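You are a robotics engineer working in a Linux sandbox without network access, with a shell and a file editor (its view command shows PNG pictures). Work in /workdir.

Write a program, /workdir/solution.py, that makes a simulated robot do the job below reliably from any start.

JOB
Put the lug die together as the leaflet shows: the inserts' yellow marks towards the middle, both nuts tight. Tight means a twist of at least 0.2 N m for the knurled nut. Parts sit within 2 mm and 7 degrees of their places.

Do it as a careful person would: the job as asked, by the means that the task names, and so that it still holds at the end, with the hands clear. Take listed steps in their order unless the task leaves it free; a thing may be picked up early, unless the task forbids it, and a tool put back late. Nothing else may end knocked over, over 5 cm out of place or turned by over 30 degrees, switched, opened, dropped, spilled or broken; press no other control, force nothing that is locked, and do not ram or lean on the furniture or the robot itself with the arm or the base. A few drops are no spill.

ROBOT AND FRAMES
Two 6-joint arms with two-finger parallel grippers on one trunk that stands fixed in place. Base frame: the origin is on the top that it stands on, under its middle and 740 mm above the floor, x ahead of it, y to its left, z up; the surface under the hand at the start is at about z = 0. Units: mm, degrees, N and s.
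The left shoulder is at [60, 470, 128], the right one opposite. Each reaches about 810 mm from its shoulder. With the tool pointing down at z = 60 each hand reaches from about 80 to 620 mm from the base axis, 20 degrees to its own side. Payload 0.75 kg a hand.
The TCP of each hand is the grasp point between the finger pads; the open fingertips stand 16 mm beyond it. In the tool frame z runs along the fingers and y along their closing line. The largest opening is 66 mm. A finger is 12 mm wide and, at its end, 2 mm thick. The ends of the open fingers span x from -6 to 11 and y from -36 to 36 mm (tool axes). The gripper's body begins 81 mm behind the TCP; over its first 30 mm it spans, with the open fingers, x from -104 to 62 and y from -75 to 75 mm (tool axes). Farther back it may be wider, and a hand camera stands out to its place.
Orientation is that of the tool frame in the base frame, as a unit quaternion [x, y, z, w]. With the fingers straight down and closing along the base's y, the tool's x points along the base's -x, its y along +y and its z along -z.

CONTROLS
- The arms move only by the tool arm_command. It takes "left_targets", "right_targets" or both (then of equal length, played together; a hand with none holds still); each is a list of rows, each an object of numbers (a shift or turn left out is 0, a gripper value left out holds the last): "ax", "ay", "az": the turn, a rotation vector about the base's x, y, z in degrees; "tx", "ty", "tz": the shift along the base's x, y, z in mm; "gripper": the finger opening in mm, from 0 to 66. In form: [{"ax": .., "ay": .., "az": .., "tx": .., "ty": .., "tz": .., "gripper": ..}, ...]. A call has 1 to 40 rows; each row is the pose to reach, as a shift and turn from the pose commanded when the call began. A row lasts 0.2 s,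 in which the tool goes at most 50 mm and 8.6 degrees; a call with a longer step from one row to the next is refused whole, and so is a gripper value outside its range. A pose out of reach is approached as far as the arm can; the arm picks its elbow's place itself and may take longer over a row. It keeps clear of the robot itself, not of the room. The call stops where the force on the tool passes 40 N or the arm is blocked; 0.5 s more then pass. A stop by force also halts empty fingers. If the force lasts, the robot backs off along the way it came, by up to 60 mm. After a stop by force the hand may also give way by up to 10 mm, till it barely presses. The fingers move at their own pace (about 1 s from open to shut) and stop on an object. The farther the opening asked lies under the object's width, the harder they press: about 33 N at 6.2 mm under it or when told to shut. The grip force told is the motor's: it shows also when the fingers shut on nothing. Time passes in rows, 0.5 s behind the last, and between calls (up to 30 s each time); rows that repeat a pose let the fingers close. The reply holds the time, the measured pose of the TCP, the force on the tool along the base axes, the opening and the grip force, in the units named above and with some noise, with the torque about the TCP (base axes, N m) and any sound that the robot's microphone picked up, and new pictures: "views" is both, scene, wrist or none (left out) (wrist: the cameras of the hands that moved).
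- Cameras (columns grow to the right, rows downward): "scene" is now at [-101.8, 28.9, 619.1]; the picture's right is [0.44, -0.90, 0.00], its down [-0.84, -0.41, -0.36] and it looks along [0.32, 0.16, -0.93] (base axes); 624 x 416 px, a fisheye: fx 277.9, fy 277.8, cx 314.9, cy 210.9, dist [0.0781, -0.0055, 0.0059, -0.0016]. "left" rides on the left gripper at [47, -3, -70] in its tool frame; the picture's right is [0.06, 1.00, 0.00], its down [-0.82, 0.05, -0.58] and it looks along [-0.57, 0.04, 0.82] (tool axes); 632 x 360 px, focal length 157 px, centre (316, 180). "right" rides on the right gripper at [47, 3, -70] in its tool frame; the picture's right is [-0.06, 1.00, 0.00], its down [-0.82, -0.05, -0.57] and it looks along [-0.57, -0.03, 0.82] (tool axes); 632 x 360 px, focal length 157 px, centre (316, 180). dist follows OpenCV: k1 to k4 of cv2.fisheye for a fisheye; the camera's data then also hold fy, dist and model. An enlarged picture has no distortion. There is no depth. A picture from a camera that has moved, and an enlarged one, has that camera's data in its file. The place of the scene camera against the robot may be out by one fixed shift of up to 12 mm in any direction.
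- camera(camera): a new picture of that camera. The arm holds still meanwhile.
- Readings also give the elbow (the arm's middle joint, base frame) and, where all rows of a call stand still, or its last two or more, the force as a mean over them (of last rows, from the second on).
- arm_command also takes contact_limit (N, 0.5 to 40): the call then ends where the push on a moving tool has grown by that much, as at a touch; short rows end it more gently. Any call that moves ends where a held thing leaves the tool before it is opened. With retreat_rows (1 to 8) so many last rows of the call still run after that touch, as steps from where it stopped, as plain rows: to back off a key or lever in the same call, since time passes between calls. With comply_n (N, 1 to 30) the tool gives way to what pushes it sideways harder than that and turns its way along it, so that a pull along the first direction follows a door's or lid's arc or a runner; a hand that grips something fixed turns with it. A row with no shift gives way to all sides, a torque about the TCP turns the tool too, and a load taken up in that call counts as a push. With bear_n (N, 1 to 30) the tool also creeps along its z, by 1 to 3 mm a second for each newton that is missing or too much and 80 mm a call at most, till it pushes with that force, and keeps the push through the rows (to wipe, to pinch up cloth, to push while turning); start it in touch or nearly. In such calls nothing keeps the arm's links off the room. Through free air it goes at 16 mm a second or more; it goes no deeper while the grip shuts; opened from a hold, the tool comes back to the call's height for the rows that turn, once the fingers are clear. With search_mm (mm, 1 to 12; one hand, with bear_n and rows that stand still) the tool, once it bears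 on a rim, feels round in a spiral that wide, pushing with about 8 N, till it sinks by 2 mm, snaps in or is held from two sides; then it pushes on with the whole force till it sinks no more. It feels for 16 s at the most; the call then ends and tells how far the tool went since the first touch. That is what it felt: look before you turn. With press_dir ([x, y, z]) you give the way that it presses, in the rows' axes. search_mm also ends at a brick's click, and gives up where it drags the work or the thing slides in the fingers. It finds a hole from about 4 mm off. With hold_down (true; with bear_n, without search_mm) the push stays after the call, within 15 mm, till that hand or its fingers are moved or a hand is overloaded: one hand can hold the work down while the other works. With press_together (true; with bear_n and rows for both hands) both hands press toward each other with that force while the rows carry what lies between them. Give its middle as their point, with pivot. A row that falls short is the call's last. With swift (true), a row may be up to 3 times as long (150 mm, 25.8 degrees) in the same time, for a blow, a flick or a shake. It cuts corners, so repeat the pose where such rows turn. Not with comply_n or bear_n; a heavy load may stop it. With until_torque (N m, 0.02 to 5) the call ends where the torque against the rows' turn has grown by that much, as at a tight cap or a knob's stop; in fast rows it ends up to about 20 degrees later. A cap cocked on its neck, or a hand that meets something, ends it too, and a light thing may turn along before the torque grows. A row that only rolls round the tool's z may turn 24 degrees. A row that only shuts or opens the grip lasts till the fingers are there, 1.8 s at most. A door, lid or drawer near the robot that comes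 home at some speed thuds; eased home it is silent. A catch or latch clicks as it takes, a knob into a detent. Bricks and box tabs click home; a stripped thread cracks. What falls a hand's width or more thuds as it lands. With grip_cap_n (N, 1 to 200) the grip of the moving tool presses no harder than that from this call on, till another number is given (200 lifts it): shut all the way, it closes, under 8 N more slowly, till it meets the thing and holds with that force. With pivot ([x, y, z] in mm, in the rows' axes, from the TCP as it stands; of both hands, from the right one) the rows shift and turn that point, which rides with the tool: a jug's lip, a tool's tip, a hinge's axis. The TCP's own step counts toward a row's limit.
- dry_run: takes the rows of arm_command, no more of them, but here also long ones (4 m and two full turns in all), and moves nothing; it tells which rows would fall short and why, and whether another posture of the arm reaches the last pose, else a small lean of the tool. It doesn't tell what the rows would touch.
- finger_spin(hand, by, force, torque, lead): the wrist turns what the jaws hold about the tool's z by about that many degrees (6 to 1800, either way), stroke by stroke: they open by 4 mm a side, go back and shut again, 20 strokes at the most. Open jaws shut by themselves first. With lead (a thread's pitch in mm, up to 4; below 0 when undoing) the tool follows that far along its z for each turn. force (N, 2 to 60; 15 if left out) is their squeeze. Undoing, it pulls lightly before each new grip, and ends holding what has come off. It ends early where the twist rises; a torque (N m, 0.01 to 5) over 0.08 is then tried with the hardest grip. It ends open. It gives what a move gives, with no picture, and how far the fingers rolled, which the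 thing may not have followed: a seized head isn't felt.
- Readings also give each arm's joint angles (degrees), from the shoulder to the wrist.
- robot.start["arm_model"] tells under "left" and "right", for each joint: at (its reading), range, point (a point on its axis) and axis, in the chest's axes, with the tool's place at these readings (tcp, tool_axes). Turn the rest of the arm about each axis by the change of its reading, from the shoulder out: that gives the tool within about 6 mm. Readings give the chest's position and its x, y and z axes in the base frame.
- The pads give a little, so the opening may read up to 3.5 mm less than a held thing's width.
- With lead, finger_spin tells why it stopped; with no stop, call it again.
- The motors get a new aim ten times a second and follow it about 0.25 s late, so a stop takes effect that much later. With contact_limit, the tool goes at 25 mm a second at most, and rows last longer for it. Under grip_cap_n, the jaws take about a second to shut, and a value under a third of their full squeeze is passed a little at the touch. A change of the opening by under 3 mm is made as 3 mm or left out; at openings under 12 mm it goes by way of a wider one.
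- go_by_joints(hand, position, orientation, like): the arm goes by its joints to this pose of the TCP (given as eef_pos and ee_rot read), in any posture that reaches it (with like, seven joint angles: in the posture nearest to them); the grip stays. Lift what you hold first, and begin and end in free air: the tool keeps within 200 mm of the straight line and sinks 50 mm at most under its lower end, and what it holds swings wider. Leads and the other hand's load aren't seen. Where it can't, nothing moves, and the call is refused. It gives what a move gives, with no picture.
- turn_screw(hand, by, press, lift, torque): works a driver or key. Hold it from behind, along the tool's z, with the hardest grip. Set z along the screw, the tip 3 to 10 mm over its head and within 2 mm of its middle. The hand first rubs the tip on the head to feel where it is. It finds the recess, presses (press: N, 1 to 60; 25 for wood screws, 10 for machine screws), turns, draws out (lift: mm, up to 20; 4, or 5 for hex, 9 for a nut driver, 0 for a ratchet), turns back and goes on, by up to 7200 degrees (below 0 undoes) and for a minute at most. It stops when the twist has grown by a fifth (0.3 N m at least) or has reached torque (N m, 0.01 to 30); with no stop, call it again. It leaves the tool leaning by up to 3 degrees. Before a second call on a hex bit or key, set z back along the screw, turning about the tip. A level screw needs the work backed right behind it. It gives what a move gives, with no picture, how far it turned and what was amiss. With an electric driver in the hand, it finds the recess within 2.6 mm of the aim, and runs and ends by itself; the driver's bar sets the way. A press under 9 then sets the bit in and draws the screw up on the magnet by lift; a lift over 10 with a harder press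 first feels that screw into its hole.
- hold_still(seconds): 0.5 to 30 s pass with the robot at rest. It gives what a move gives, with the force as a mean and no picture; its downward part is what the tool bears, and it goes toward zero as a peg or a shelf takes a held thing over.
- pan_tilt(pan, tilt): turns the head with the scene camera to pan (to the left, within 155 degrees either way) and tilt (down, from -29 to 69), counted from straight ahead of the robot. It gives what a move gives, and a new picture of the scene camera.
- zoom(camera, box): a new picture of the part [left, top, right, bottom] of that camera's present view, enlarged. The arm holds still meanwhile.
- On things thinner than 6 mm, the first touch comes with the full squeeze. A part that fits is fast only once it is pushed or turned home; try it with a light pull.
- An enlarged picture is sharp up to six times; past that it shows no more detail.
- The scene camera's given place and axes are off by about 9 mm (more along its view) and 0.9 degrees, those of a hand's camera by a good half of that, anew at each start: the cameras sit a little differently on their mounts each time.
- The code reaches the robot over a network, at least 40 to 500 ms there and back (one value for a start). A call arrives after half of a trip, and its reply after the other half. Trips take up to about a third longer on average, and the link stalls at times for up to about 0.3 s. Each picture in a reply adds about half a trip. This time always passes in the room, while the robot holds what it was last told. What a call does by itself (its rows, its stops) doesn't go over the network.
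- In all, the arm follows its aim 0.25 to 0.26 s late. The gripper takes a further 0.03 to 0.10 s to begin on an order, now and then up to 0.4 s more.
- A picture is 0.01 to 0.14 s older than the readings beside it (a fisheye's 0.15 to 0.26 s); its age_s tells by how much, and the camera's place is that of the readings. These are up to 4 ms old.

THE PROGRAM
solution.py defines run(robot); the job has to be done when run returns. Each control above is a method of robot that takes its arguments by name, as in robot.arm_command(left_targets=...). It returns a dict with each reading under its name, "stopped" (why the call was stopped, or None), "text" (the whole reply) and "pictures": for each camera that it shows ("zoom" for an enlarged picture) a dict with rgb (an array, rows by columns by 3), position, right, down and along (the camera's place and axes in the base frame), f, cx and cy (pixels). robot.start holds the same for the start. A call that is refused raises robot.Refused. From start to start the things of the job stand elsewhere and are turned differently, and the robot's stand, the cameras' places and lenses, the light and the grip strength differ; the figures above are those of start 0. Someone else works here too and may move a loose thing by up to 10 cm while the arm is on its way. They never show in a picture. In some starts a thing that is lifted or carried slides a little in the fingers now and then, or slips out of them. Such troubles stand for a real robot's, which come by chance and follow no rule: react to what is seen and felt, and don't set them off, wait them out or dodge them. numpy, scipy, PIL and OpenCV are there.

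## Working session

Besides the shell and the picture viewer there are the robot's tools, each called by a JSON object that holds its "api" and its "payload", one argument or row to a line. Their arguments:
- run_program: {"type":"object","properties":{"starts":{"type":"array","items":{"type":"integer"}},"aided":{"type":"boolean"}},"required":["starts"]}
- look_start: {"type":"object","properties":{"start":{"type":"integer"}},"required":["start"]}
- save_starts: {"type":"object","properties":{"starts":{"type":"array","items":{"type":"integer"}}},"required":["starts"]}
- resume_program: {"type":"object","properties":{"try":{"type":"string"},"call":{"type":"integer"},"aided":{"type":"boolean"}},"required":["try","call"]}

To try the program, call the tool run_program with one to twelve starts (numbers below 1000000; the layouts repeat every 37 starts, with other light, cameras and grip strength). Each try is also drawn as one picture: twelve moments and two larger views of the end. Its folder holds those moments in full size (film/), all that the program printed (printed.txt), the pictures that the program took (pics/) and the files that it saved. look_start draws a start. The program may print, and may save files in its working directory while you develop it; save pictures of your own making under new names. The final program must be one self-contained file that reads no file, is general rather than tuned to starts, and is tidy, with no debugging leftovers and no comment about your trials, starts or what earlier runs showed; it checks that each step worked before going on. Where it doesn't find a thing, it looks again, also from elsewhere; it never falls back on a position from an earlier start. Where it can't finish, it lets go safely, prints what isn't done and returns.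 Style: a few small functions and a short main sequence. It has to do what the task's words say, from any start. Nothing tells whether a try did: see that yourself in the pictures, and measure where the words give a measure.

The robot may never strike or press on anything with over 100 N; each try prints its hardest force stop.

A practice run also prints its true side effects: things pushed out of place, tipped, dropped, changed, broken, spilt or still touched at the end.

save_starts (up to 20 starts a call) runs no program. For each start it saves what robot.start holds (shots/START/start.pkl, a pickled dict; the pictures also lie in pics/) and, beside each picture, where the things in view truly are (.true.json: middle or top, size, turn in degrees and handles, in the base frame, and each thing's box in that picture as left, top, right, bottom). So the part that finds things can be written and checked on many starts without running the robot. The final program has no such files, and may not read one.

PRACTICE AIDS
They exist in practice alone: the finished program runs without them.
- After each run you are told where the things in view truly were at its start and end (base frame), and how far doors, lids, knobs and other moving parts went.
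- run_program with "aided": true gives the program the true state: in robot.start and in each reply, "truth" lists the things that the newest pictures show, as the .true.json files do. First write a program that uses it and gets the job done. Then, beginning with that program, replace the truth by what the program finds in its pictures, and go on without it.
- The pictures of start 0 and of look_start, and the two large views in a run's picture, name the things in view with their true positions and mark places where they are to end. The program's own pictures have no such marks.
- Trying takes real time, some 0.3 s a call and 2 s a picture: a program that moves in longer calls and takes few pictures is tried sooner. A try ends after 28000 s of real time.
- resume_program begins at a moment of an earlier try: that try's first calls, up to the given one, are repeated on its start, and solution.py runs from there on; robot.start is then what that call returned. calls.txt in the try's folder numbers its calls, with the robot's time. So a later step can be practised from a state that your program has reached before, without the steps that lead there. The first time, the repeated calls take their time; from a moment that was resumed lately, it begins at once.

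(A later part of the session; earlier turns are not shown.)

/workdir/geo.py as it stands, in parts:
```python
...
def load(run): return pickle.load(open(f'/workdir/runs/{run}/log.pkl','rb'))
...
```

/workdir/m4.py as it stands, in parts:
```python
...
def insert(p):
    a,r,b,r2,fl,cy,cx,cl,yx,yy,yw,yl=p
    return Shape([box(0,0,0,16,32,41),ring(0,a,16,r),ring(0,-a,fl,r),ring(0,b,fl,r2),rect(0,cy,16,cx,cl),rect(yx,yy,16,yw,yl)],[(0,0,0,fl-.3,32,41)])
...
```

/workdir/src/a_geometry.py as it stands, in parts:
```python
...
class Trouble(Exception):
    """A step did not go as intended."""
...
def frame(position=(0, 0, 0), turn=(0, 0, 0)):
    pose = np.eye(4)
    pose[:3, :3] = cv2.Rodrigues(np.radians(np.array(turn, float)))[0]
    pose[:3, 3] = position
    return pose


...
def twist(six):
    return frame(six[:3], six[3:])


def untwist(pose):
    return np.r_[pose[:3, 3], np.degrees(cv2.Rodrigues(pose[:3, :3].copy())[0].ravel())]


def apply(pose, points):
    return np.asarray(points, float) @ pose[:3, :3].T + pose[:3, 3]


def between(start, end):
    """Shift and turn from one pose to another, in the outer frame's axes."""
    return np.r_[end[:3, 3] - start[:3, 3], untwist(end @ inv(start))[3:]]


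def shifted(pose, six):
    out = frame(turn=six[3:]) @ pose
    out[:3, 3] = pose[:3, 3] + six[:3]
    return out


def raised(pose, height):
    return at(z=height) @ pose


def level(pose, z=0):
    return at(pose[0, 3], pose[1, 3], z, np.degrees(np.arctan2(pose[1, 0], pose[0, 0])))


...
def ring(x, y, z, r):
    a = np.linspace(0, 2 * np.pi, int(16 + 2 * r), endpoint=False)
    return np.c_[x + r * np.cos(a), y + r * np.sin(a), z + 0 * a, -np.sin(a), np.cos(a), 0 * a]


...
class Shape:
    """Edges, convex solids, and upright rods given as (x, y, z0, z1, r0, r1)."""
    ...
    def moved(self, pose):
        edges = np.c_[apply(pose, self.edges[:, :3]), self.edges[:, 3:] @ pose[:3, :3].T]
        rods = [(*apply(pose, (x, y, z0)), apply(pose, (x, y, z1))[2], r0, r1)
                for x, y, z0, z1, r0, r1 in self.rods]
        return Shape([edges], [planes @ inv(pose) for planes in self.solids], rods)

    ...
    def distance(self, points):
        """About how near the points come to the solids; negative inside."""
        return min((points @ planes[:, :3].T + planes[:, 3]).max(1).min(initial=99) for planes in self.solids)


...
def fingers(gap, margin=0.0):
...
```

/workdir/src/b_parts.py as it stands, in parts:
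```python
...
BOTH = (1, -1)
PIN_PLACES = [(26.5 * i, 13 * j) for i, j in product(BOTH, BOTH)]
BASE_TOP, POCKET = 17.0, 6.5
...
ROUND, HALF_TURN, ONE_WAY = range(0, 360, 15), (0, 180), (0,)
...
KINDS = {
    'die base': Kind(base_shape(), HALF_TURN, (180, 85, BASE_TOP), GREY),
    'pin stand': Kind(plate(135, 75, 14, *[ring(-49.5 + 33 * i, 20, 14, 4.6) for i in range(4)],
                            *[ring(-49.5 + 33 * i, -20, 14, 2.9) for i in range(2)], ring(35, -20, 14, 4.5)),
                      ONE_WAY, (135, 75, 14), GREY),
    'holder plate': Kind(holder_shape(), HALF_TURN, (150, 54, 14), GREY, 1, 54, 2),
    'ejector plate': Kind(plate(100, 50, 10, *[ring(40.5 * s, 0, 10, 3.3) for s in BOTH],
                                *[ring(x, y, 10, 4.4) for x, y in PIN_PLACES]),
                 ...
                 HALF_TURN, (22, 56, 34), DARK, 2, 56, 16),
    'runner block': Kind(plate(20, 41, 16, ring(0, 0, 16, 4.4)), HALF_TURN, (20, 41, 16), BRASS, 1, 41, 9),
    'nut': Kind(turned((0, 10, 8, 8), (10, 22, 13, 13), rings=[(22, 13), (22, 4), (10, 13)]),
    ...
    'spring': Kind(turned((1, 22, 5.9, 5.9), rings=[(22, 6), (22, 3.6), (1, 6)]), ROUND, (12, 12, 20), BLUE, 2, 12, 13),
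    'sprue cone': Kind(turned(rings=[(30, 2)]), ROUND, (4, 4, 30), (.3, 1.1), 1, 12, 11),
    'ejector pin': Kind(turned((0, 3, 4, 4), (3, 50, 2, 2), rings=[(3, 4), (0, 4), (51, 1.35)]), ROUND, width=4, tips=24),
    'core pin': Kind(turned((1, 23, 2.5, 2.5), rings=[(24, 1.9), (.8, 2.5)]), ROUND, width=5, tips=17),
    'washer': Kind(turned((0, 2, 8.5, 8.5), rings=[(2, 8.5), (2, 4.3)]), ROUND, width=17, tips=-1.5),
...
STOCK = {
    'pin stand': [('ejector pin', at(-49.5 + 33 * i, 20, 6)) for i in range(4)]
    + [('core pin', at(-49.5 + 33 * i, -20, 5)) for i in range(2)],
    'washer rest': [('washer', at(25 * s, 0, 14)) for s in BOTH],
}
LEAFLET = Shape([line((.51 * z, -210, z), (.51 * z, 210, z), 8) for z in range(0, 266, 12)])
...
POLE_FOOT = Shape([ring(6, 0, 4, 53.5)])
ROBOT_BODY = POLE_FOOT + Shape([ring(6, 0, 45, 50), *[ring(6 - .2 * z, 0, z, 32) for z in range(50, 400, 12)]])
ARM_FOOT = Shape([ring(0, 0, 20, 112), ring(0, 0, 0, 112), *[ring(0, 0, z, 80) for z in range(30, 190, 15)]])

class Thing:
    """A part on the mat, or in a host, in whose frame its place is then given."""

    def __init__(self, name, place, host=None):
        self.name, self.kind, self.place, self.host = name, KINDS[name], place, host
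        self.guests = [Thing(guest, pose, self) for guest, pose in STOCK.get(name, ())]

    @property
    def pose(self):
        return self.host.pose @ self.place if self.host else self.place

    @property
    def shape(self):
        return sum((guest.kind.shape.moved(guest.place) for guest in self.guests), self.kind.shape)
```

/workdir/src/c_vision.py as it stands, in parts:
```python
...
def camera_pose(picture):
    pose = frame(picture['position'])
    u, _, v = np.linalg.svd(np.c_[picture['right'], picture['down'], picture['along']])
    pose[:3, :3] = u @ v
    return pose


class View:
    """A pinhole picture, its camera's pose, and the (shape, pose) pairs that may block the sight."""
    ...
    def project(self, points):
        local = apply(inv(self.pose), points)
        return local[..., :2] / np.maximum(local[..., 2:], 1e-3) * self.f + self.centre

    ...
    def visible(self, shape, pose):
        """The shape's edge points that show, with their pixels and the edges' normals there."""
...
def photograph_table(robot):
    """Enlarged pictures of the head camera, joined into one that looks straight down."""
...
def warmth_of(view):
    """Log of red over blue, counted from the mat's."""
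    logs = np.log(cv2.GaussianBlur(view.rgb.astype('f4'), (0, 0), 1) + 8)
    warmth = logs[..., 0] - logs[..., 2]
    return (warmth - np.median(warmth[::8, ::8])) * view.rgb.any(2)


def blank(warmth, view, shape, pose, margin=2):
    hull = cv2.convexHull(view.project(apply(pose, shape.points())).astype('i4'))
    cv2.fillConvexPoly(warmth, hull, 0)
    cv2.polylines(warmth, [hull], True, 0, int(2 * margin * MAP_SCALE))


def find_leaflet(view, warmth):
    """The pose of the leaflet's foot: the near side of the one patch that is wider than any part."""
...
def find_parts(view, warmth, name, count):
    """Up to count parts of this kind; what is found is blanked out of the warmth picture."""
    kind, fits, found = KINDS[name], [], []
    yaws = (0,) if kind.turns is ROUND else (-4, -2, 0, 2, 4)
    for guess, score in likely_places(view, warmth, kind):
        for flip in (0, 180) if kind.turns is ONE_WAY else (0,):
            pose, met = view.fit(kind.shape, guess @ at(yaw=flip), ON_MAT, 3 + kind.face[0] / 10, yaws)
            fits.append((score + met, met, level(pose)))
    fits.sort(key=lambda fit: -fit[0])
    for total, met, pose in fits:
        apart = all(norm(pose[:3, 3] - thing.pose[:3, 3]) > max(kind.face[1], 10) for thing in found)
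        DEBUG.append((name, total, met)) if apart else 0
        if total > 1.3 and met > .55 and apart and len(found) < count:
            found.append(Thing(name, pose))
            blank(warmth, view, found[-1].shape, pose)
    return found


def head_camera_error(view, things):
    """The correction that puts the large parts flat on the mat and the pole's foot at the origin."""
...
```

```bash
cd /workdir && python3 - <<'E'
s=open('src/c_vision.py').read()
s=s.replace("        DEBUG.append((name, total, met)) if apart else 0\n","").replace("total > 1.3 and met > .55","total > 1.42 and met > .55")
s='\n'.join(l for l in s.split('\n') if 'DEBUG' not in l)
s=s.rstrip()+'''


def read_table(view):
    """The leaflet's pose and the things on the mat."""
    warmth = warmth_of(view)
    leaflet = find_leaflet(view, warmth)
    wall = cv2.morphologyEx((warmth > .3).astype('u1'), cv2.MORPH_OPEN, np.ones((1, 400), 'u1'))
    warmth[wall > 0] = 0
    blank(warmth, view, LEAFLET, leaflet, 6)
    for shape in ROBOT:
        blank(warmth, view, shape, at(), 4)
    return leaflet, [thing for name, kind in KINDS.items() if kind.face
                     for thing in find_parts(view, warmth, name, kind.count)]


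'''
open('src/c_vision.py','w').write(s)
s=open('src/b_parts.py').read()
a=s.index('ROBOT_BODY'); b=s.index('class Thing')
s=s[:a]+'''POLE = POLE_FOOT + Shape([ring(6, 0, 45, 50), *[ring(6 - .2 * z, 0, z, 32) for z in range(50, 400, 12)]])
ARM_FOOT = Shape([ring(0, 0, 0, 112), ring(0, 0, 20, 112), *[ring(0, 0, z, 80)[::3] for z in range(30, 190, 15)]])
ROBOT = [POLE, *[ARM_FOOT.moved(at(60, 470 * s)) for s in BOTH]]


'''+s[b:]
open('src/b_parts.py','w').write(s)
E
cat > src/d_arm.py <<'E'
# ---------------------------------------------------------------- an arm

JOINTS = [0, 1, 3, 4, 5, 6]
PLAY = np.array([.12, .75, .28, .11, .16, .13])   # how far a joint's aim must lead before the joint slides
SAG = np.array([0, -1.5, -.38, 0, 0, 0])          # aim less reading, at rest
ERROR_DOUBT = np.array([3] * 6 + [4] * 3 + [.6] * 3 + [8, 8, .5])
CRUISE = 115                                      # height that clears everything on the mat


class Arm:
    """Kinematics with fitted errors (joint offsets, camera mount, foot), and moves that allow for friction."""

    def __init__(self, robot, side):
        self.robot, self.side, self.sign = robot, side, 1 if side == 'left' else -1
        model, chest = robot.start['arm_model'][side], np.array(robot.start['chest position'])
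        self.zero, self.limits, self.axes = (np.array(model[key])[JOINTS] for key in ('at', 'range', 'axis'))
        self.axes /= norm(self.axes, axis=1, keepdims=True)
        self.pivots = np.array(model['point'])[JOINTS] + chest
        self.home = frame(model['tcp'] + chest, Rotation.from_matrix(np.array(model['tool_axes']).T).as_rotvec(degrees=True))
        self.error, self.load, self.q = np.zeros(15), None, self.zero
        self.read(robot.start)
        self.mount = inv(self.links(self.q)[-1]) @ camera_pose(robot.start['pictures'][side])

    def links(self, q):
        """The motion of each link from the model's posture, and last the tool's pose as it is read."""
        out = [np.eye(4)]
        for axis, pivot, angle in zip(self.axes, self.pivots, q - self.zero):
            turn = frame(turn=axis * angle)
            turn[:3, 3] = pivot - turn[:3, :3] @ pivot
            out.append(out[-1] @ turn)
        return out[1:] + [out[-1] @ self.home]

    def solve(self, pose, q):
        for _ in range(25):
            *links, tool = self.links(q)
            axes = np.array([link[:3, :3] @ axis for link, axis in zip(links, self.axes)])
            levers = tool[:3, 3] - [apply(link, pivot) for link, pivot in zip(links, self.pivots)]
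            step = np.linalg.solve(np.r_[np.radians(np.cross(axes, levers)).T, axes.T], between(tool, pose))
            q = q + step * min(1, 25 / (np.abs(step).max() + 1e-9))
            if np.abs(step).max() < .02:
                return q
        raise Trouble('a pose is out of reach')

    def tool(self, q=None, error=None):
        """The true pose of the tool at these joint readings."""
        q, error = self.q if q is None else q, self.error if error is None else error
        return frame(error[12:]) @ self.links(q + error[:6])[-1]

    def eye(self, q, error=None):
        error = self.error if error is None else error
        return self.tool(q, error) @ self.mount @ twist(error[6:12])

    def stretch(self, pose):
        """From the shoulder to the wrist."""
        return apply(pose, (0, 0, -200)) - self.error[12:] - self.pivots[1]

    def joints(self, pose, near=None):
        """The readings at which the tool truly has this pose."""
        if near is None:
            x, y, _ = self.stretch(pose)
            bearing, yaw = np.degrees(np.arctan2([y, -pose[0, 1]], [x, pose[1, 1]]))
            near = np.array([-self.sign * bearing, 15, 80, 0, 85, self.sign * ((yaw - bearing + 180) % 360 - 180)])
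        return self.solve(frame(-self.error[12:]) @ pose, near + self.error[:6]) - self.error[:6]

    def slack(self, pose):
        """By how much the pose is within reach and the joints' ranges; negative if it is not."""
        spare = 601 - norm(self.stretch(pose))
        if spare < 0:
            return spare
        try:
            q = self.joints(pose)
        except Trouble:
            return -1
        return min(spare, (q - self.limits[:, 0]).min() - 4, (self.limits[:, 1] - q).min() - 4, q[4] - 15)

    def body(self, gap=None):
        """The hand with what it holds, in the tool frame."""
        hand = PALM + fingers(self.gap if gap is None else gap)
        return hand + self.load[0].kind.shape.moved(self.load[1]) if self.load else hand

    def read(self, reply):
        turn = Rotation.from_quat(reply[self.side + '_ee_rot']).as_rotvec(degrees=True)
        self.q = self.solve(frame(reply[self.side + '_eef_pos'], turn), np.array(reply[self.side + '_joint angles'])[JOINTS])
        self.gap, self.aim = reply[self.side + '_finger_gap'], self.q + SAG

    def send(self, aims, touching=False, **row):
        """Plays joint aims. A touching move keeps its shortfall as a push; a free one counts it as sag."""
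        for first in range(0, len(aims), 40):
            start, batch = self.links(self.aim)[-1], aims[first:first + 40]
            rows = [dict(zip(('tx', 'ty', 'tz', 'ax', 'ay', 'az'), between(start, self.links(aim)[-1]).tolist()), **row)
                    for aim in batch]
            reply = self.robot.arm_command(**{self.side + '_targets': rows})
            self.read(reply)
            if reply['stopped']:
                raise Trouble(f"the {self.side} arm was stopped: {reply['stopped']}")
            if touching or first + 40 < len(aims):
                self.aim = batch[-1]

    def follow(self, path, touching=False, **row):
        """Moves through joint postures, leading each joint by its play and relaxing it at the end."""
        aims, last = [self.aim], self.q
        for q in path:
            aim = q + SAG + PLAY * np.clip((q - last) / .05, -1, 1)
            change = between(self.links(aims[-1])[-1], self.links(aim)[-1])
            swing = max(norm(change[:3]) / 36, norm(change[3:]) / 7.5, np.abs(aim - aims[-1]).max() / 7.5,
                        np.abs(aim - aims[-1])[:3].max() / 3.5)
            aims += list(np.linspace(aims[-1], aim, int(swing) + 2)[1:])
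            last = q
        self.send(aims[1:] + [aims[-1], last + SAG], touching, **row)

    def straight(self, start, end, q):
        change = between(start, end)
        path = [q]
        for share in np.linspace(0, 1, int(norm(change[:3]) / 15) + 2)[1:]:
            path.append(self.joints(shifted(start, change * share), path[-1]))
        return path[1:]

    def move(self, goal, touching=False, **row):
        self.follow(self.straight(self.tool(), goal, self.q), touching, **row)

    def settle(self, goal, tolerance, tries=6):
        """Corrects until the fingertips, or the ends of what they hold, are that near their place sideways."""
        probes = [(PAD, 0, TIP)]
        if self.load:
            part, held = self.load
            probes = apply(held, [(s * np.ptp(part.kind.shape.edges[:, 0]) * .4, 0, 0) for s in BOTH])
        for _ in range(tries):
            miss = apply(self.tool(), probes) - apply(goal, probes)
            if norm(miss[:, :2], axis=1).max() < tolerance and np.abs(miss[:, 2]).max() < max(.8, tolerance):
                return
            self.move(goal)

    def grip(self, gap):
        aim = self.aim
        self.send([aim] * 3, True, gripper=float(gap))

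    def aloft(self, pose):
        """The pose lifted to cruising height, and drawn in if that is out of reach."""
        lowest = apply(pose, self.load[1][:3, 3] if self.load else (0, 0, TIP))[2]
        pose = raised(pose, max(0, CRUISE - lowest))
        x, y, z = self.stretch(pose)
        excess = max(0, 1 - np.sqrt(597 ** 2 - z ** 2) / np.hypot(x, y))
        return at(-x * excess, -y * excess) @ pose

    def travel(self, goal, fixtures, **row):
        """Up, across and down to the goal; across by way of an open place if the fixtures are in the way."""
        self.move(self.aloft(self.tool()))
        over = self.aloft(goal)
        start, end = self.q, self.joints(over)
        hub = self.joints(at(230, 260 * self.sign, 190) @ DOWN)[:5]

        def room(route):
            postures = np.vstack([np.linspace(a, b, 12) for a, b in zip([start] + route, route)])
            return min(8, *(self.body(66).distance(apply(inv(self.tool(q)), fixtures)) for q in postures))

        route = max([end], [np.r_[hub, start[5]], np.r_[hub, end[5]], end], key=room)
        self.follow(route, **row)
        self.move(goal)

    def sight(self, q):
        """What the camera would show at these readings, with the hand and its load in the way."""
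        blockers = [(fingers(self.gap, .6), self.tool(q))]
        if self.load:
            blockers.append((self.load[0].kind.shape, self.tool(q) @ self.load[1]))
        return View(self.robot.start['pictures'][self.side], self.eye(q), blockers)

    def look(self, points, margin):
        """A picture enlarged to the points and a margin in mm round them."""
        sight = self.sight(self.q)
        pixels = sight.project(points)
        size = np.array(sight.rgb.shape[1::-1])
        pad = margin * sight.f / np.median(apply(inv(sight.pose), points)[:, 2])
        low, high = np.clip(pixels.min(0) - pad, 0, size), np.clip(pixels.max(0) + pad, 0, size)
        half = size / 2 * np.clip(((high - low) / size).max(), 1 / 6, 1)
        middle = np.clip((low + high) / 2, half, size - half)
        box = np.r_[middle - half, middle + half].round().astype(int).tolist()
        picture = self.robot.zoom(camera=self.side, box=box)['pictures']['zoom']
        self.q = self.solve(camera_pose(picture) @ inv(self.mount), self.q)
        return View(picture, self.eye(self.q), self.sight(self.q).blockers)

    def misfit(self, error, sightings, pose):
        """How far the error model is from explaining (readings, pose in the camera) of one thing."""
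        offs = [untwist(inv(pose) @ self.eye(q, error) @ seen) / (.25, .25, .35, .15, .15, .1) for q, seen in sightings]
        return np.r_[np.ravel(offs), error / ERROR_DOUBT]

    def learn(self, sightings, pose):
        self.error = least_squares(self.misfit, self.error, args=(sightings, pose), loss='soft_l1', f_scale=2).x

    def insight(self, q):
        """What a sighting from this posture tells about the errors, as an information matrix."""
        sightings = [(q, frame((0, 0, 190)))]
        pose = self.eye(q) @ sightings[0][1]
        slope = np.array([self.misfit(self.error + d * .01, sightings, pose)[:6] * 100 for d in np.eye(15)])
        return slope @ slope.T


E
cat > src/e_job.py <<'E'
# ---------------------------------------------------------------- the job

@dataclass
class Seat:
    name: str
    place: np.ndarray     # in the base's frame
    gate: float           # height of the part's underside where it first meets the die
    guide: 'Seat' = None  # the seat of the part that has the holes for it
    part: Thing = None


def leaflet_steps():
    ejector = Seat('ejector plate', at(z=BASE_TOP), 51)
    holder = Seat('holder plate', at(z=51), 86)
    runner = Seat('runner block', at(z=51 + POCKET), 65, holder)
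    inserts = [Seat('insert', at(yaw=yaw) @ at(-26.5, 0, 51 + POCKET), 73.5, holder) for yaw in HALF_TURN]
    return [*[Seat('rail', at(63 * s, 0, BASE_TOP), 86) for s in BOTH], ejector,
            *[Seat('ejector pin', at(x, y, 20), 27, ejector) for x, y in PIN_PLACES],
            *[Seat('spring', at(40.5 * s, 0, 27), 51) for s in BOTH], holder, runner, *inserts,
            Seat('sprue cone', at(z=63.5), 73.5, runner),
            *[Seat('core pin', insert.place @ at(0, 4.4, 0), 70.5, insert) for insert in inserts],
            *[Seat('washer', at(63 * s, 0, 65), 86) for s in BOTH],
            *[Seat('nut', at(63 * s, 0, 67), 86) for s in BOTH]]


NUDGES = [(0, 0)] * 2 + [(r * np.cos(a), r * np.sin(a)) for r in (.7, 1.4) for a in np.arange(6) * 2.4 + r]
LOOSE = (10, 10, .7, .3, .3, 5)


class Cell:
    """The robot and what it knows of the table."""

    def __init__(self, robot):
        self.robot, self.arms = robot, [Arm(robot, side) for side in ('left', 'right')]
        self.things, self.head_error, self.out = [], None, list(self.arms)
        self.fixtures = np.vstack([shape.points() for shape in ROBOT])

    def named(self, name):
        stock = [guest for thing in self.things if thing.name in STOCK for guest in thing.guests]
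        return [thing for thing in self.things + stock if thing.name == name]

    @property
    def base(self):
        return self.named('die base')[0]

    def obstacles(self, near, but=None):
        points = [apply(part.pose, part.kind.shape.points()) for thing in self.things
                  for part in [thing, *thing.guests] if part is not but]
        points = np.vstack([self.fixtures, *points])
        return points[norm(points[:, :2] - near[:2, 3], axis=1) < 260]

    def park(self, keep=None):
        for arm in self.out:
            if arm is not keep:
                arm.travel(at(330, 450 * arm.sign, 260) @ DOWN, self.fixtures)
        self.out = [keep] if keep else []

    def survey(self):
        self.park()
        view = photograph_table(self.robot)
        if self.head_error is None:
            self.head_error = head_camera_error(view, read_table(view)[1])
        view.pose = self.head_error @ view.pose
        leaflet, self.things = read_table(view)
        self.fixtures = np.vstack([shape.points() for shape in ROBOT + [LEAFLET.moved(leaflet)]])

    def calibrate(self, arm):
        """Fits the arm's errors to views of one large part from well spread postures."""
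        self.park(arm)
        for thing in self.things:
            points = self.obstacles(thing.pose)
            poses = [at(*thing.pose[:2, 3], 30, yaw) @ frame(turn=lean) @ DOWN @ frame((-15, 0, -125))
                     for yaw in range(0, 360, 30) for lean in ((0, 0, 0), (28, 0, 0), (-28, 0, 0), (0, 28, 0), (0, -28, 0))]
            poses = [pose for pose in poses if arm.slack(pose) > 10 and arm.body(66).distance(apply(inv(pose), points)) > 22]
            if len(poses) > 15:
                break
        insights = [arm.insight(arm.joints(pose)) for pose in poses]
        known, sightings = np.diag(1 / ERROR_DOUBT ** 2), []
        while len(sightings) < 8:
            if not poses:
                raise Trouble(f'the {arm.side} arm cannot be calibrated')
            first = not sightings
            k = np.argmax([arm.body(66).distance(apply(inv(pose), points)) - 100 * pose[2, 2] for pose in poses] if first
                          else [np.linalg.slogdet(known + insight)[1] for insight in insights])
            arm.travel(raised(poses.pop(k), 30 * first), self.fixtures, gripper=66)
            insight, reach = insights.pop(k), (45, 35, 25, 15)[min(3, len(sightings))]
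            view = arm.look(apply(thing.pose, thing.shape.points()), reach * .7)
            pose, met = view.fit(thing.shape, thing.pose, LOOSE[:2] + (20, 5, 5, 8), reach, range(-8, 9, 2))
            pose, met = view.fit(thing.shape, pose, LOOSE[:2] + (20, 5, 5, 8), 3)
            if met > .55:
                known += insight
                sightings.append((arm.q, inv(view.pose) @ pose))
                arm.learn(sightings, thing.pose)

    # ------------------------------------------------------------ choosing how to take hold

    def best_turn(self, arm, part, pose, grasp, rise, points):
        """The cost and pose of the best of the part's equal turns for handling it there."""
        body, options = PALM + fingers(opening(part.kind)), [(np.inf, pose)]
        for turn in part.kind.turns:
            tool = pose @ at(yaw=turn) @ grasp
            slack = arm.slack(raised(tool, rise))
            if slack > 0:
                above = points[points[:, 2] > apply(tool, (PAD, 0, TIP))[2] - 1]
                room = body.distance(apply(inv(tool), above))
                if room > .3:
                    cost = 12 / min(room, 12) + 10 / min(slack + 2, 30) + abs(arm.joints(tool)[5]) / 300
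                    options.append((cost, pose @ at(yaw=turn)))
        return min(options, key=lambda option: option[0])

    def plan(self, part, pose, rise, arms):
        """The best (cost, arm, grasp, part's turned pose, target's turned pose) for moving the part to pose."""
        here, there = self.obstacles(part.pose, part), self.obstacles(pose, part)
        best = (np.inf, None)
        for lean, grasp in grasps(part):
            for arm in arms if abs(lean) / 4 + 3 < best[0] else ():
                cost, source = self.best_turn(arm, part, part.pose, grasp, hover(part.kind), here)
                if cost < best[0]:
                    more, target = self.best_turn(arm, part, pose, grasp, rise, there)
                    best = min(best, (cost + more + abs(lean) / 4, arm, grasp, source, target), key=lambda plan: plan[0])
        return best

    # ------------------------------------------------------------ looking

    def locate(self, arm, thing, near=None):
        """Looks at a thing on the mat (near: only round this point); gives its pose and the view."""
        points = apply(thing.pose, thing.shape.points())
        if near is not None:
            shown = apply(thing.pose, arm.sight(arm.q).visible(thing.shape, thing.pose)[0])
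            order = np.argsort(norm(shown - near, axis=1))
            points = shown[order[:max(250, len(order) // 2)]] if len(shown) else points
        for reach, yaws in ((5, (0,)), (20, range(-9, 10, 3))):
            view = arm.look(points, reach + 2)
            pose, met = view.fit(thing.shape, thing.pose, LOOSE, reach, yaws)
            if met > .5:
                thing.place = level(pose)
                return pose, view
        raise Trouble(f'the {thing.name} is not where it was')

    def locate_guest(self, view, host_pose, part, sigma):
        """Refines where a part sits in its host, in a view of the host."""
        others = sum((g.kind.shape.moved(g.place) for g in part.host.guests if g is not part), part.host.kind.shape)
        blockers, view.blockers = view.blockers, view.blockers + [(others, host_pose)]
        pose, met = view.fit(part.kind.shape, host_pose @ part.place, sigma)
        view.blockers = blockers
        return inv(host_pose) @ pose, met

    def check_hold(self, arm):
        """Looks at how the part lies in the fingers."""
        part, held = arm.load
        tool = arm.tool()
        view = arm.look(apply(tool @ held, part.kind.shape.points()), 4)
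        view.blockers = view.blockers[:1]
        pose, met = view.fit(part.kind.shape, arm.tool() @ held, (1, .7, .4, .3, .6, .4))
        arm.load = part, inv(arm.tool()) @ pose

    # ------------------------------------------------------------ handling

    def pick(self, arm, part, grasp, source):
        self.park(arm)
        kind, turn = part.kind, inv(part.pose) @ source
        arm.travel(raised(source @ grasp, hover(kind)), self.fixtures, gripper=float(opening(kind)))
        pose, view = self.locate(arm, part.host or part, part.pose[:3, 3] if part.host else None)
        if part.host:
            pose = pose @ self.locate_guest(view, pose, part, (.4, .4, .2, .4, .4, 1))[0]
        goal = pose @ turn @ grasp
        arm.settle(raised(goal, hover(kind) - 18), 1.5)
        arm.settle(raised(goal, 3), 1)
        arm.settle(goal, .7, 4)
        arm.grip(0)
        if abs(arm.gap + 1 - kind.width) > 2.9:
            raise Trouble(f'the {part.name} was not gripped')
        x, _, z = apply(inv(arm.tool()), pose[:3, 3])
        lean = untwist(inv(arm.tool()) @ goal)[4]
        held = frame(turn=(0, lean, 0)) @ inv(grasp)
        held[:3, 3] = x, 0, z
        (part.host.guests if part.host else self.things).remove(part)
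        arm.load, part.host = (part, held), None
        arm.move(raised(arm.tool(), hover(kind)))

    def viewpoint(self, arm, goal, seat):
        """A tool pose over the die from which enough of it shows past the held part."""
        base, points = self.base, self.obstacles(goal)
        poses = [raised(goal, seat.gate + 10 - seat.place[2, 3])]
        high = raised(goal, max(100, seat.gate + 10) - seat.place[2, 3])
        poses += [frame(goal[:3, :2] @ shift * (1, 1, 0)) @ high
                  for shift in ((-35, 0), (0, 60), (0, -60), (-70, 0), (0, 90), (0, -90))]
        poses = poses[:1] + [pose for pose in poses[1:]
                             if arm.slack(pose) > 0 and arm.body().distance(apply(inv(pose), points)) > 6]
        counts = [len(arm.sight(arm.joints(pose)).visible(base.shape, base.pose)[0]) for pose in poses]
        return next(pose for pose, count in zip(poses, counts) if count >= min(250, .8 * max(counts)))

    def aim_at(self, arm, seat, turn):
        """Looks at the held part and the die; gives the tool's pose with the part in its seat."""
        arm.travel(self.viewpoint(arm, self.base.pose @ seat.place @ turn @ inv(arm.load[1]), seat), self.fixtures)
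        self.check_hold(arm)
        pose, view = self.locate(arm, self.base, apply(self.base.pose, seat.place[:3, 3]))
        place = seat.place
        if seat.guide:
            guide = seat.guide.part
            guide.place = level(self.locate_guest(view, pose, guide, (.4, .4, .05, .05, .05, .5))[0], guide.place[2, 3])
            place = guide.place @ inv(seat.guide.place) @ place
        return pose @ place @ turn @ inv(arm.load[1])

    def put_in(self, arm, seat, turn):
        part = arm.load[0]
        goal = self.aim_at(arm, seat, turn)
        height = seat.gate - seat.place[2, 3]
        arm.move(raised(goal, max(height + 8, height_over(arm, goal))))
        for x, y in NUDGES:
            arm.settle(raised(at(x, y) @ goal, height + 2), .35)
            height = sink(arm, at(x, y) @ goal)
            if height < 3:
                break
        else:
            raise Trouble(f'the {part.name} does not go in')
        arm.follow([arm.q], True)
        if part.name == 'nut':
            screw_down(arm)
        arm.grip(opening(part.kind))
        arm.load = None
        part.host, part.place, seat.part = self.base, seat.place, part
        self.base.guests.append(part)
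        arm.move(raised(arm.tool(), hover(part.kind)))
        self.check_seat(arm, seat)

    def check_seat(self, arm, seat):
        pose, view = self.locate(arm, self.base, apply(self.base.pose, seat.place[:3, 3]))
        place, met = self.locate_guest(view, pose, seat.part, (1, 1, 1, 1, 1, 2))
        seat.part.place = level(place, seat.place[2, 3])

    def move_closer(self, part, pose, rise):
        """Sets the part down on a free spot from which one arm can bring it to pose."""
        spots = [at(x, y) for x, y in product(range(90, 400, 30), range(-240, 241, 30))]
        points = np.vstack([self.obstacles(spot, part) for spot in (at(250, -160), at(250, 160), at(100))])
        points = points[points[:, 2] < 100, :2]
        radius = norm(part.kind.shape.points()[:, :2], axis=1).max()
        spots = [spot for spot in spots if norm(points - spot[:2, 3], axis=1).min() > max(radius + 15, 45)]
        spots.sort(key=lambda spot: max(norm(arm.stretch(spot @ DOWN)) for arm in self.arms))
        for spot, yaw in product(spots[:12], (0,) if part.kind.turns is ROUND else (0, 90, 45, 135)):
            stand_in = Thing(part.name, spot @ at(yaw=yaw))
            if self.plan(stand_in, pose, rise, self.arms)[1]:
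                _, arm, *how = self.plan(part, stand_in.pose, hover(part.kind), self.arms)
                if arm:
                    self.pick(arm, part, *how[:2])
                    return self.put_down(arm, how[2])
        raise Trouble(f'the {part.name} cannot be brought to the die')

    def put_down(self, arm, pose):
        part, held = arm.load
        goal = pose @ inv(held)
        arm.travel(raised(goal, hover(part.kind)), self.fixtures)
        arm.settle(raised(goal, 3), 1)
        sink(arm, goal)
        arm.follow([arm.q], True)
        part.place = level(arm.tool() @ held)
        arm.grip(opening(part.kind))
        arm.load = None
        self.things.append(part)
        arm.move(raised(arm.tool(), hover(part.kind)))

    def fill(self, seat):
        pose, rise = self.base.pose @ seat.place, seat.gate + 10 - seat.place[2, 3]
        parts = sorted(self.named(seat.name), key=lambda part: norm(part.pose[:3, 3] - pose[:3, 3]))
        if not parts:
            raise Trouble(f'no {seat.name} is in sight')
        plans = [(self.plan(part, pose, rise, self.arms), part) for part in parts[:2]]
        (cost, arm, *how), part = min(plans, key=lambda entry: entry[0][0])
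        if not arm:
            self.move_closer(part, pose, rise)
            cost, arm, *how = self.plan(part, pose, rise, self.arms)
        grasp, source, target = how
        self.pick(arm, part, grasp, source)
        self.put_in(arm, seat, inv(pose) @ target)


def opening(kind):
    return min(66, max(13, kind.width + 10))


def hover(kind):
    """How far the hand rises from a grip for the fingertips to be well over the part."""
    return kind.shape.points()[:, 2].max() - kind.tips + 24


def grasps(part):
    """The ways to hold a part, as (lean about the closing line, tool pose in the part's frame)."""
    centre = 0 if part.name == 'nut' else PAD
    for lean, spin in product((0,) if part.name == 'nut' else (0, 15, -15, 30, -30),
                              HALF_TURN if part.kind.turns is ONE_WAY else ONE_WAY):
        lift = 5.5 * abs(np.sin(np.radians(lean))) * (part.kind.tips > 0)
        yield lean, at(z=part.kind.tips + lift, yaw=spin) @ frame(turn=(0, lean, 0)) @ DOWN @ at(-centre, 0, -TIP)


def height_over(arm, goal):
    point = arm.load[1][:3, 3]
    return apply(arm.tool(), point)[2] - apply(goal, point)[2]


def sink(arm, goal):
    """Lowers the load step by step until it rests on something; gives its height over the goal."""
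    asked = height_over(arm, goal)
    for step in range(40):
        before = height_over(arm, goal)
        asked -= 4 if step < 2 or before < 10 else 6
        arm.follow([arm.joints(raised(goal, asked), arm.q)], True)
        height = height_over(arm, goal)
        if height - asked > 5 and before - height < 1 or height < -8:
            break
    return height


def screw_down(arm):
    for _ in range(5):
        reply = arm.robot.finger_spin(hand=arm.side, by=1800, force=15, torque=.4, lead=1.25)
        arm.read(reply)
        print(reply['text'])


def run(robot):
    cell = Cell(robot)
    cell.survey()
    for arm in cell.arms:
        cell.calibrate(arm)
    for seat in leaflet_steps():
        cell.fill(seat)
    cell.park()
E
cat > src/z_dev.py <<'E'


# ================================================================ development hooks
import os, pickle, sys, time, traceback, json
np.set_printoptions(precision=2, suppress=True, linewidth=200)
class Rec:
    def __init__(s, robot):
        s.r, s.start, s.Refused, s.n, s.log, s.last, s.real = robot, robot.start, robot.Refused, 0, [], {}, 0
    def __getattr__(s, name):
        f = getattr(s.r, name)
        def g(**k):
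            t = time.time(); o = f(**k); s.n += 1; s.real += time.time() - t; s.last.update(o)
            if 'sound' in o.get('text', '') or o.get('stopped'):
                P('  !!', name, o.get('stopped'), [l for l in o['text'].split('\n') if 'sound' in l])
            s.log.append((s.n, name, k, {a: b for a, b in o.items() if a not in ('pictures', 'text')}))
            return o
        return g
R = None; NF = [0]; TAG = ['']
def P(*a): print(f'[{R.n}]', *a, flush=True)
def draw(view, items):
    im = view.rgb[..., ::-1].copy()
    for k, (shape, T) in enumerate(items):
        for p in view.visible(shape, T)[1]: cv2.circle(im, tuple(np.round(p * 8).astype(int).tolist()), 4, [(255, 0, 255), (0, 255, 0)][k], -1, cv2.LINE_AA, 3)
    return im
_fit = View.fit
def fit(s, shape, prior, sigma, reach=0, yaws=(0,)):
    pose, met = _fit(s, shape, prior, sigma, reach, yaws)
    if s.rgb.shape[0] < 400:
        who = sys._getframe(1).f_code.co_name; NF[0] += 1; name = f'fits/{R.n:04d}_{NF[0]:03d}_{who}'
        os.makedirs('fits', exist_ok=True); cv2.imwrite(name + '.jpg', draw(s, [(shape, pose)]))
        P(f'  fit {NF[0]} {who} met {met:.2f} n {len(s.visible(shape, pose)[0])} f {s.f:.0f}', untwist(inv(prior) @ pose))
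        pickle.dump((R.n, s.f, s.centre, s.pose, [(b.__dict__, p) for b, p in s.blockers], shape.__dict__, prior, sigma, reach, yaws, pose, met), open(name + '.pkl', 'wb'))
        cv2.imwrite(f'fits/{R.n:04d}.png', s.rgb[..., ::-1])
    return pose, met
View.fit = fit
def wrap(owner, name, after=None, before=None):
    f = getattr(owner, name) if owner else globals()[name]
    def g(*a, **k):
        n = R.n
        if before: before(*a, **k)
        o = f(*a, **k)
        if after: after(o, R.n - n, *a, **k)
        return o
    setattr(owner, name, g) if owner else globals().__setitem__(name, g)
def miss(arm, goal):
    p = arm.load[1][:3, 3] if arm.load else np.array((PAD, 0, TIP))
    return np.r_[apply(arm.tool(), p) - apply(goal, p), between(goal, arm.tool())[3:]]
wrap(Arm, 'settle', lambda o, n, arm, goal, tol, *a: P(f'  settle {tol} in {n}', miss(arm, goal)))
wrap(None, 'sink', lambda o, n, arm, goal: P(f'  sink {o:.2f} in {n}', miss(arm, goal), 'F', R.last[arm.side + '_wrist_force']))
wrap(Arm, 'grip', lambda o, n, arm, gap: P('  grip', gap, '->', arm.gap))
wrap(Arm, 'learn', lambda o, n, arm, s, p: P('  learn', arm.error, 'rms %.2f' % arm.misfit(arm.error, s, p)[:-15].std()))
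wrap(Cell, 'pick', None, lambda c, arm, part, grasp, source: P('PICK', arm.side, part.name, untwist(source)[[0, 1, 5]], 'lean %.0f' % np.degrees(np.arcsin(grasp[0, 2])), 'q', arm.joints(source @ grasp).round()))
wrap(Cell, 'put_in', None, lambda c, arm, seat, turn: P('PUT', seat.name, seat.place[:3, 3], 'turn %.0f' % untwist(turn)[5]))
wrap(Cell, 'survey', lambda o, n, c: P('SURVEY', len(c.things)))
def save(cell, seats, k):
    start = {a: b for a, b in cell.robot.start.items()}
    robot = cell.robot; cell.robot = None
    for a in cell.arms: a.robot = None
    import io
    class Pk(pickle.Pickler):
        def persistent_id(s, o):
            if isinstance(o, Kind): return ('kind', next(n for n in KINDS if KINDS[n] is o))
            if isinstance(o, type) and o.__name__ in ('Cell', 'Arm', 'Thing', 'Seat', 'Shape'): return ('cls', o.__name__)
    with open(f'state{k:02d}.pkl', 'wb') as f: Pk(f).dump((cell, seats, k, robot.start, R.n))
    cell.robot = robot
    for a in cell.arms: a.robot = robot
def restore(path):
    class Up(pickle.Unpickler):
        def persistent_load(s, p): return KINDS[p[1]] if p[0] == 'kind' else globals()[p[1]]
    cell, seats, k, R.start, R.n = Up(open(path, 'rb')).load()
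    cell.robot = R
    for a in cell.arms: a.robot = R
    for seat, new in zip(seats, leaflet_steps()): seat.place, seat.gate = new.place, new.gate
    return cell, seats, k
def run(robot):
    global R
    R = Rec(robot); t0 = time.time()
    try:
        if RESUME: cell, seats, first = restore(RESUME)
        else:
            cell, seats, first = Cell(R), leaflet_steps(), 0
            cell.survey()
            for arm in cell.arms: cell.calibrate(arm)
        for k in range(first, min(LAST, len(seats))):
            save(cell, seats, k); P(f'===== STEP {k} {seats[k].name} real {time.time() - t0:.0f} robot {R.real:.0f} sim {R.last.get("time_s")}')
            cell.fill(seats[k])
        save(cell, seats, LAST); P('end of steps'); cell.park()
    except Exception:
        P(traceback.format_exc()[-700:])
    pickle.dump(R.log, open('log.pkl', 'wb'))
    for i in range(12): print('.')
E
cat > mk.sh <<'E'
#!/bin/bash
# usage: mk.sh LAST [RESUME_STATE]
cd /workdir; cat src/[a-e]_*.py src/z_dev.py > solution.py
echo "LAST = ${1:-99}" >> solution.py; echo "RESUME = '${2:+/workdir/runs/$2}'" >> solution.py
python3 -c "import ast;ast.parse(open('solution.py').read())" && wc -l solution.py
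E
chmod +x mk.sh; ./mk.sh 3
```

```text
1121 solution.py
```

{"api": "run_program", "payload": {
  "starts": [3,4]
}}

```text
start 3: the program ran to its end; ended at 74 s after 42 calls; force stops 0; side effects: none; picture: runs/012_start3/film.png
truly, at the start (base frame, mm): die base middle [135.0, 37.0, 43.0], turned -87.0 degrees; spacer rail middle [296.0, 142.0, 17.0], turned -127.0 degrees; spacer rail middle [110.0, -140.0, 17.0], turned -29.0 degrees; ejector plate middle [25.0, 280.0, 5.0], turned -108.0 degrees; ejector pin middle [165.0, -213.0, 32.0], turned -96.0 degrees; ejector pin middle [161.0, -245.0, 32.0], turned -96.0 degrees; ejector pin middle [158.0, -278.0, 32.0], turned -96.0 degrees; ejector pin middle [154.0, -311.0, 32.0], turned -96.0 degrees; return spring middle [326.0, -95.0, 12.0], turned 0.0 degrees; return spring middle [35.0, -250.0, 12.0], turned 177.0 degrees; holder plate middle [254.0, 12.0, 7.0], turned -99.0 degrees; runner block middle [212.0, 178.0, 8.0], turned -27.0 degrees; cavity insert middle [333.0, 250.0, 8.0], turned 63.0 degrees; cavity insert middle [121.0, 191.0, 8.0], turned -149.0 degrees; sprue cone middle [232.0, -96.0, 15.0], turned 171.0 degrees; washer middle [234.0, -187.0, 15.0], turned -92.0 degrees
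truly, at the end (base frame, mm): die base middle [135.0, 37.0, 43.0], turned -87.0 degrees; spacer rail middle [296.0, 142.0, 17.0], turned -127.0 degrees; spacer rail middle [110.0, -140.0, 17.0], turned -29.0 degrees; ejector plate middle [25.0, 280.0, 5.0], turned -108.0 degrees; return spring middle [326.0, -95.0, 12.0], turned 0.0 degrees; return spring middle [35.0, -250.0, 12.0], turned 177.0 degrees; holder plate middle [254.0, 12.0, 7.0], turned -99.0 degrees; runner block middle [212.0, 178.0, 8.0], turned -27.0 degrees; cavity insert middle [333.0, 250.0, 8.0], turned 63.0 degrees; cavity insert middle [121.0, 191.0, 8.0], turned -149.0 degrees; sprue cone middle [232.0, -96.0, 15.0], turned 171.0 degrees; washer middle [234.0, -187.0, 15.0], turned -92.0 degrees; washer middle [232.0, -237.0, 15.0], turned -92.0 degrees; knurled nut middle [317.0, -335.0, 11.0], turned 11.0 degrees; knurled nut middle [324.0, -218.0, 11.0], turned 116.0 degrees; die leaflet middle [485.0, 0.0, 133.0], turned -90.0 degrees
[19] SURVEY 15
[23]   fit 1 calibrate met 0.79 n 607 f 293 [ 9.74 -6.74 -2.41 -1.32 -1.18 -1.27]
[23]   fit 2 calibrate met 0.79 n 607 f 293 [ 0.02 -0.    0.02 -0.   -0.02  0.  ]
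[23]   learn [-0.34  0.08 -0.66  1.43 -0.43  0.85 -0.08  0.32  0.14 -0.01 -0.02 -0.05 -0.21 -1.39  0.  ] rms 0.01
[27]   fit 3 calibrate met 0.91 n 690 f 294 [-6.78 -1.58 -0.93  0.47  0.72 -0.31]
[27]   fit 4 calibrate met 0.91 n 690 f 294 [-0.  0. -0.  0.  0.  0.]
[27]   learn [ 0.17  0.76 -0.46  1.08 -1.42  1.31  3.17  6.04 -3.85  0.05 -0.28 -0.33 -0.95  4.35  0.09] rms 0.20
[32]   fit 5 calibrate met 0.87 n 712 f 305 [-0.09  2.87  0.98 -0.16  0.02 -0.03]
[32]   fit 6 calibrate met 0.87 n 712 f 305 [0. 0. 0. 0. 0. 0.]
[32]   learn [ 0.04  0.39 -0.22  1.29 -1.26  1.14  2.59  5.69 -2.02  0.11 -0.3  -0.32  0.43  3.26  0.11] rms 0.65
[36]   fit 7 calibrate met 0.85 n 638 f 310 [ 0.48 -0.83 -2.09  0.04  0.12 -0.06]
[36]   fit 8 calibrate met 0.85 n 638 f 310 [ 0. -0. -0.  0.  0.  0.]
[36]   learn [ 0.1  -0.17  0.46  1.31 -1.38  1.21  2.29  5.25 -2.26  0.09 -0.29 -0.31  1.6   0.47  0.25] rms 0.92
[40]   fit 9 calibrate met 0.91 n 659 f 310 [ 0.29 -0.26 -0.54  0.22 -0.07 -0.04]
[40]   fit 10 calibrate met 0.91 n 659 f 310 [ 0.  0. -0.  0. -0. -0.]
[40]   learn [ 0.08 -0.3   0.59  1.3  -1.41  1.19  2.55  5.18 -2.24  0.11 -0.33 -0.34  1.48 -0.07  0.24] rms 0.92
[41] ^^^^^^
  File "solution.py", line 614, in follow
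    self.send(aims[1:] + [aims[-1], last + SAG], touching, **row)
    ~~~~~~~~~^^^^^^^^^^^^^^^^^^^^^^^^^^^^^^^^^^^^^^^^^^^^^^^^^^^^
  File "solution.py", line 597, in send
    reply = self.robot.arm_command(**{self.side + '_targets': rows})
  File "solution.py", line 1040, in g
    t = time.time(); o = f(**k); s.n += 1; s.real += time.time() - t; s.last.update(o)
                         ~^^^^^
           ~~~~~~~~~~~~^^
Refused: row 22 steps farther than a row can; nothing moved

.
.
.
.
.
.
.
.
.
.
.
.

start 4: the program ran to its end; ended at 195 s after 89 calls; force stops 0; side effects: none; picture: runs/012_start4/film.png
truly, at the start (base frame, mm): die base middle [220.0, 13.0, 43.0], turned -81.0 degrees; spacer rail middle [306.0, 216.0, 17.0], turned 59.0 degrees; spacer rail middle [248.0, 359.0, 17.0], turned -153.0 degrees; ejector plate middle [349.0, 81.0, 5.0], turned 171.0 degrees; ejector pin middle [166.0, -231.0, 32.0], turned -73.0 degrees; ejector pin middle [176.0, -263.0, 32.0], turned -73.0 degrees; ejector pin middle [186.0, -294.0, 32.0], turned -73.0 degrees; ejector pin middle [196.0, -326.0, 32.0], turned -73.0 degrees; return spring middle [281.0, -136.0, 12.0], turned -18.0 degrees; return spring middle [520.0, -245.0, 12.0], turned -20.0 degrees; holder plate middle [413.0, 386.0, 7.0], turned 22.0 degrees; runner block middle [228.0, 270.0, 8.0], turned 119.0 degrees; cavity insert middle [178.0, 166.0, 8.0], turned -68.0 degrees; cavity insert middle [542.0, 289.0, 8.0], turned 141.0 degrees; sprue cone middle [309.0, -82.0, 15.0], turned 121.0 degrees; washer middle [298.0, -238.0, 15.0], turned -103.0 degrees
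truly, at the end (base frame, mm): die base middle [220.0, 13.0, 43.0], turned -81.0 degrees; spacer rail middle [306.0, 216.0, 17.0], turned 59.0 degrees; spacer rail middle [248.0, 359.0, 17.0], turned -153.0 degrees; ejector plate middle [349.0, 81.0, 5.0], turned 171.0 degrees; ejector pin middle [166.0, -231.0, 32.0], turned -73.0 degrees; ejector pin middle [176.0, -263.0, 32.0], turned -73.0 degrees; ejector pin middle [186.0, -294.0, 32.0], turned -73.0 degrees; ejector pin middle [196.0, -326.0, 32.0], turned -73.0 degrees; return spring middle [281.0, -136.0, 12.0], turned -18.0 degrees; return spring middle [520.0, -245.0, 12.0], turned -20.0 degrees; holder plate middle [413.0, 386.0, 7.0], turned 22.0 degrees; runner block middle [228.0, 270.0, 8.0], turned 119.0 degrees; cavity insert middle [178.0, 166.0, 8.0], turned -68.0 degrees; cavity insert middle [542.0, 289.0, 8.0], turned 141.0 degrees; sprue cone middle [309.0, -82.0, 15.0], turned 121.0 degrees; washer middle [298.0, -238.0, 15.0], turned -103.0 degrees
ibrate met 0.62 n 546 f 283 [ 1.08  1.35  2.57  0.56 -0.85  0.73]
[63]   learn [ -1.78   3.43  -2.62   0.77   0.65   0.03  14.74  12.21 -13.82  -0.93  -1.19  -0.97  -4.31   1.63   0.17] rms 0.41
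[67]   fit 21 calibrate met 0.37 n 688 f 398 [-5.82 -6.95  2.45 -0.21 -2.02 -4.49]
[67]   fit 22 calibrate met 0.35 n 697 f 398 [-0.19 -0.65 -1.73 -0.3  -1.51  0.2 ]
[71]   fit 23 calibrate met 0.96 n 727 f 304 [  2.51 -17.32   5.2    1.85   0.02   0.08]
[71]   fit 24 calibrate met 0.96 n 727 f 304 [ 0.   -0.    0.    0.    0.01  0.  ]
[71]   learn [ -1.65   1.65  -2.45  -0.74   2.02   0.06   4.57   5.33   0.97  -0.95  -0.22  -0.24 -15.24   7.76   0.46] rms 4.85
[75]   fit 25 calibrate met 0.64 n 630 f 340 [ 2.83 -1.    3.25 -1.13 -0.62 -0.34]
[75]   fit 26 calibrate met 0.64 n 630 f 340 [-0.   -0.04 -0.07 -0.07 -0.06 -0.02]
[75]   learn [-0.75  1.38 -1.52 -0.93  1.81  0.95  3.17  5.07 -1.91 -1.25  0.16  0.09 -7.03  8.96  0.18] rms 5.07
[79]   fit 27 calibrate met 0.57 n 659 f 338 [ 0.52  5.24  1.26  1.22 -0.82  0.74]
[79]   fit 28 calibrate met 0.57 n 660 f 338 [ 0.1  -0.14 -0.09  0.06  0.07 -0.37]
[79]   learn [-0.75  1.33 -1.4  -0.97  1.73  1.04  3.58  4.01 -1.53 -1.44  0.1   0.04 -7.08  8.94  0.76] rms 5.97
[83]   fit 29 calibrate met 0.94 n 666 f 328 [ 1.27 -0.61 -1.4   0.64 -0.22 -0.01]
[83]   fit 30 calibrate met 0.94 n 666 f 328 [ 0.  0.  0.  0.  0. -0.]
[83]   learn [-0.87  1.24 -1.4  -1.1   1.75  0.95  3.96  4.23 -0.92 -1.32  0.11  0.04 -8.65  9.16  0.84] rms 5.44
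[87]   fit 31 calibrate met 0.89 n 671 f 334 [ 1.86  2.63 -0.04  0.27  1.74 -1.13]
[87]   fit 32 calibrate met 0.88 n 671 f 334 [ 0.   -0.   -0.   -0.02  0.    0.  ]
[87]   learn [ 0.08  0.81 -1.11 -0.99  1.43  1.85  4.96  3.69  1.78 -1.06 -0.   -0.01  0.3   4.86  1.06] rms 5.13
[88] ^^^^^^
  File "solution.py", line 614, in follow
    self.send(aims[1:] + [aims[-1], last + SAG], touching, **row)
    ~~~~~~~~~^^^^^^^^^^^^^^^^^^^^^^^^^^^^^^^^^^^^^^^^^^^^^^^^^^^^
  File "solution.py", line 597, in send
    reply = self.robot.arm_command(**{self.side + '_targets': rows})
  File "solution.py", line 1040, in g
    t = time.time(); o = f(**k); s.n += 1; s.real += time.time() - t; s.last.update(o)
                         ~^^^^^
           ~~~~~~~~~~~~^^
Refused: row 16 steps farther than a row can; nothing moved

.
.
.
.
.
.
.
.
.
.
.
.
```

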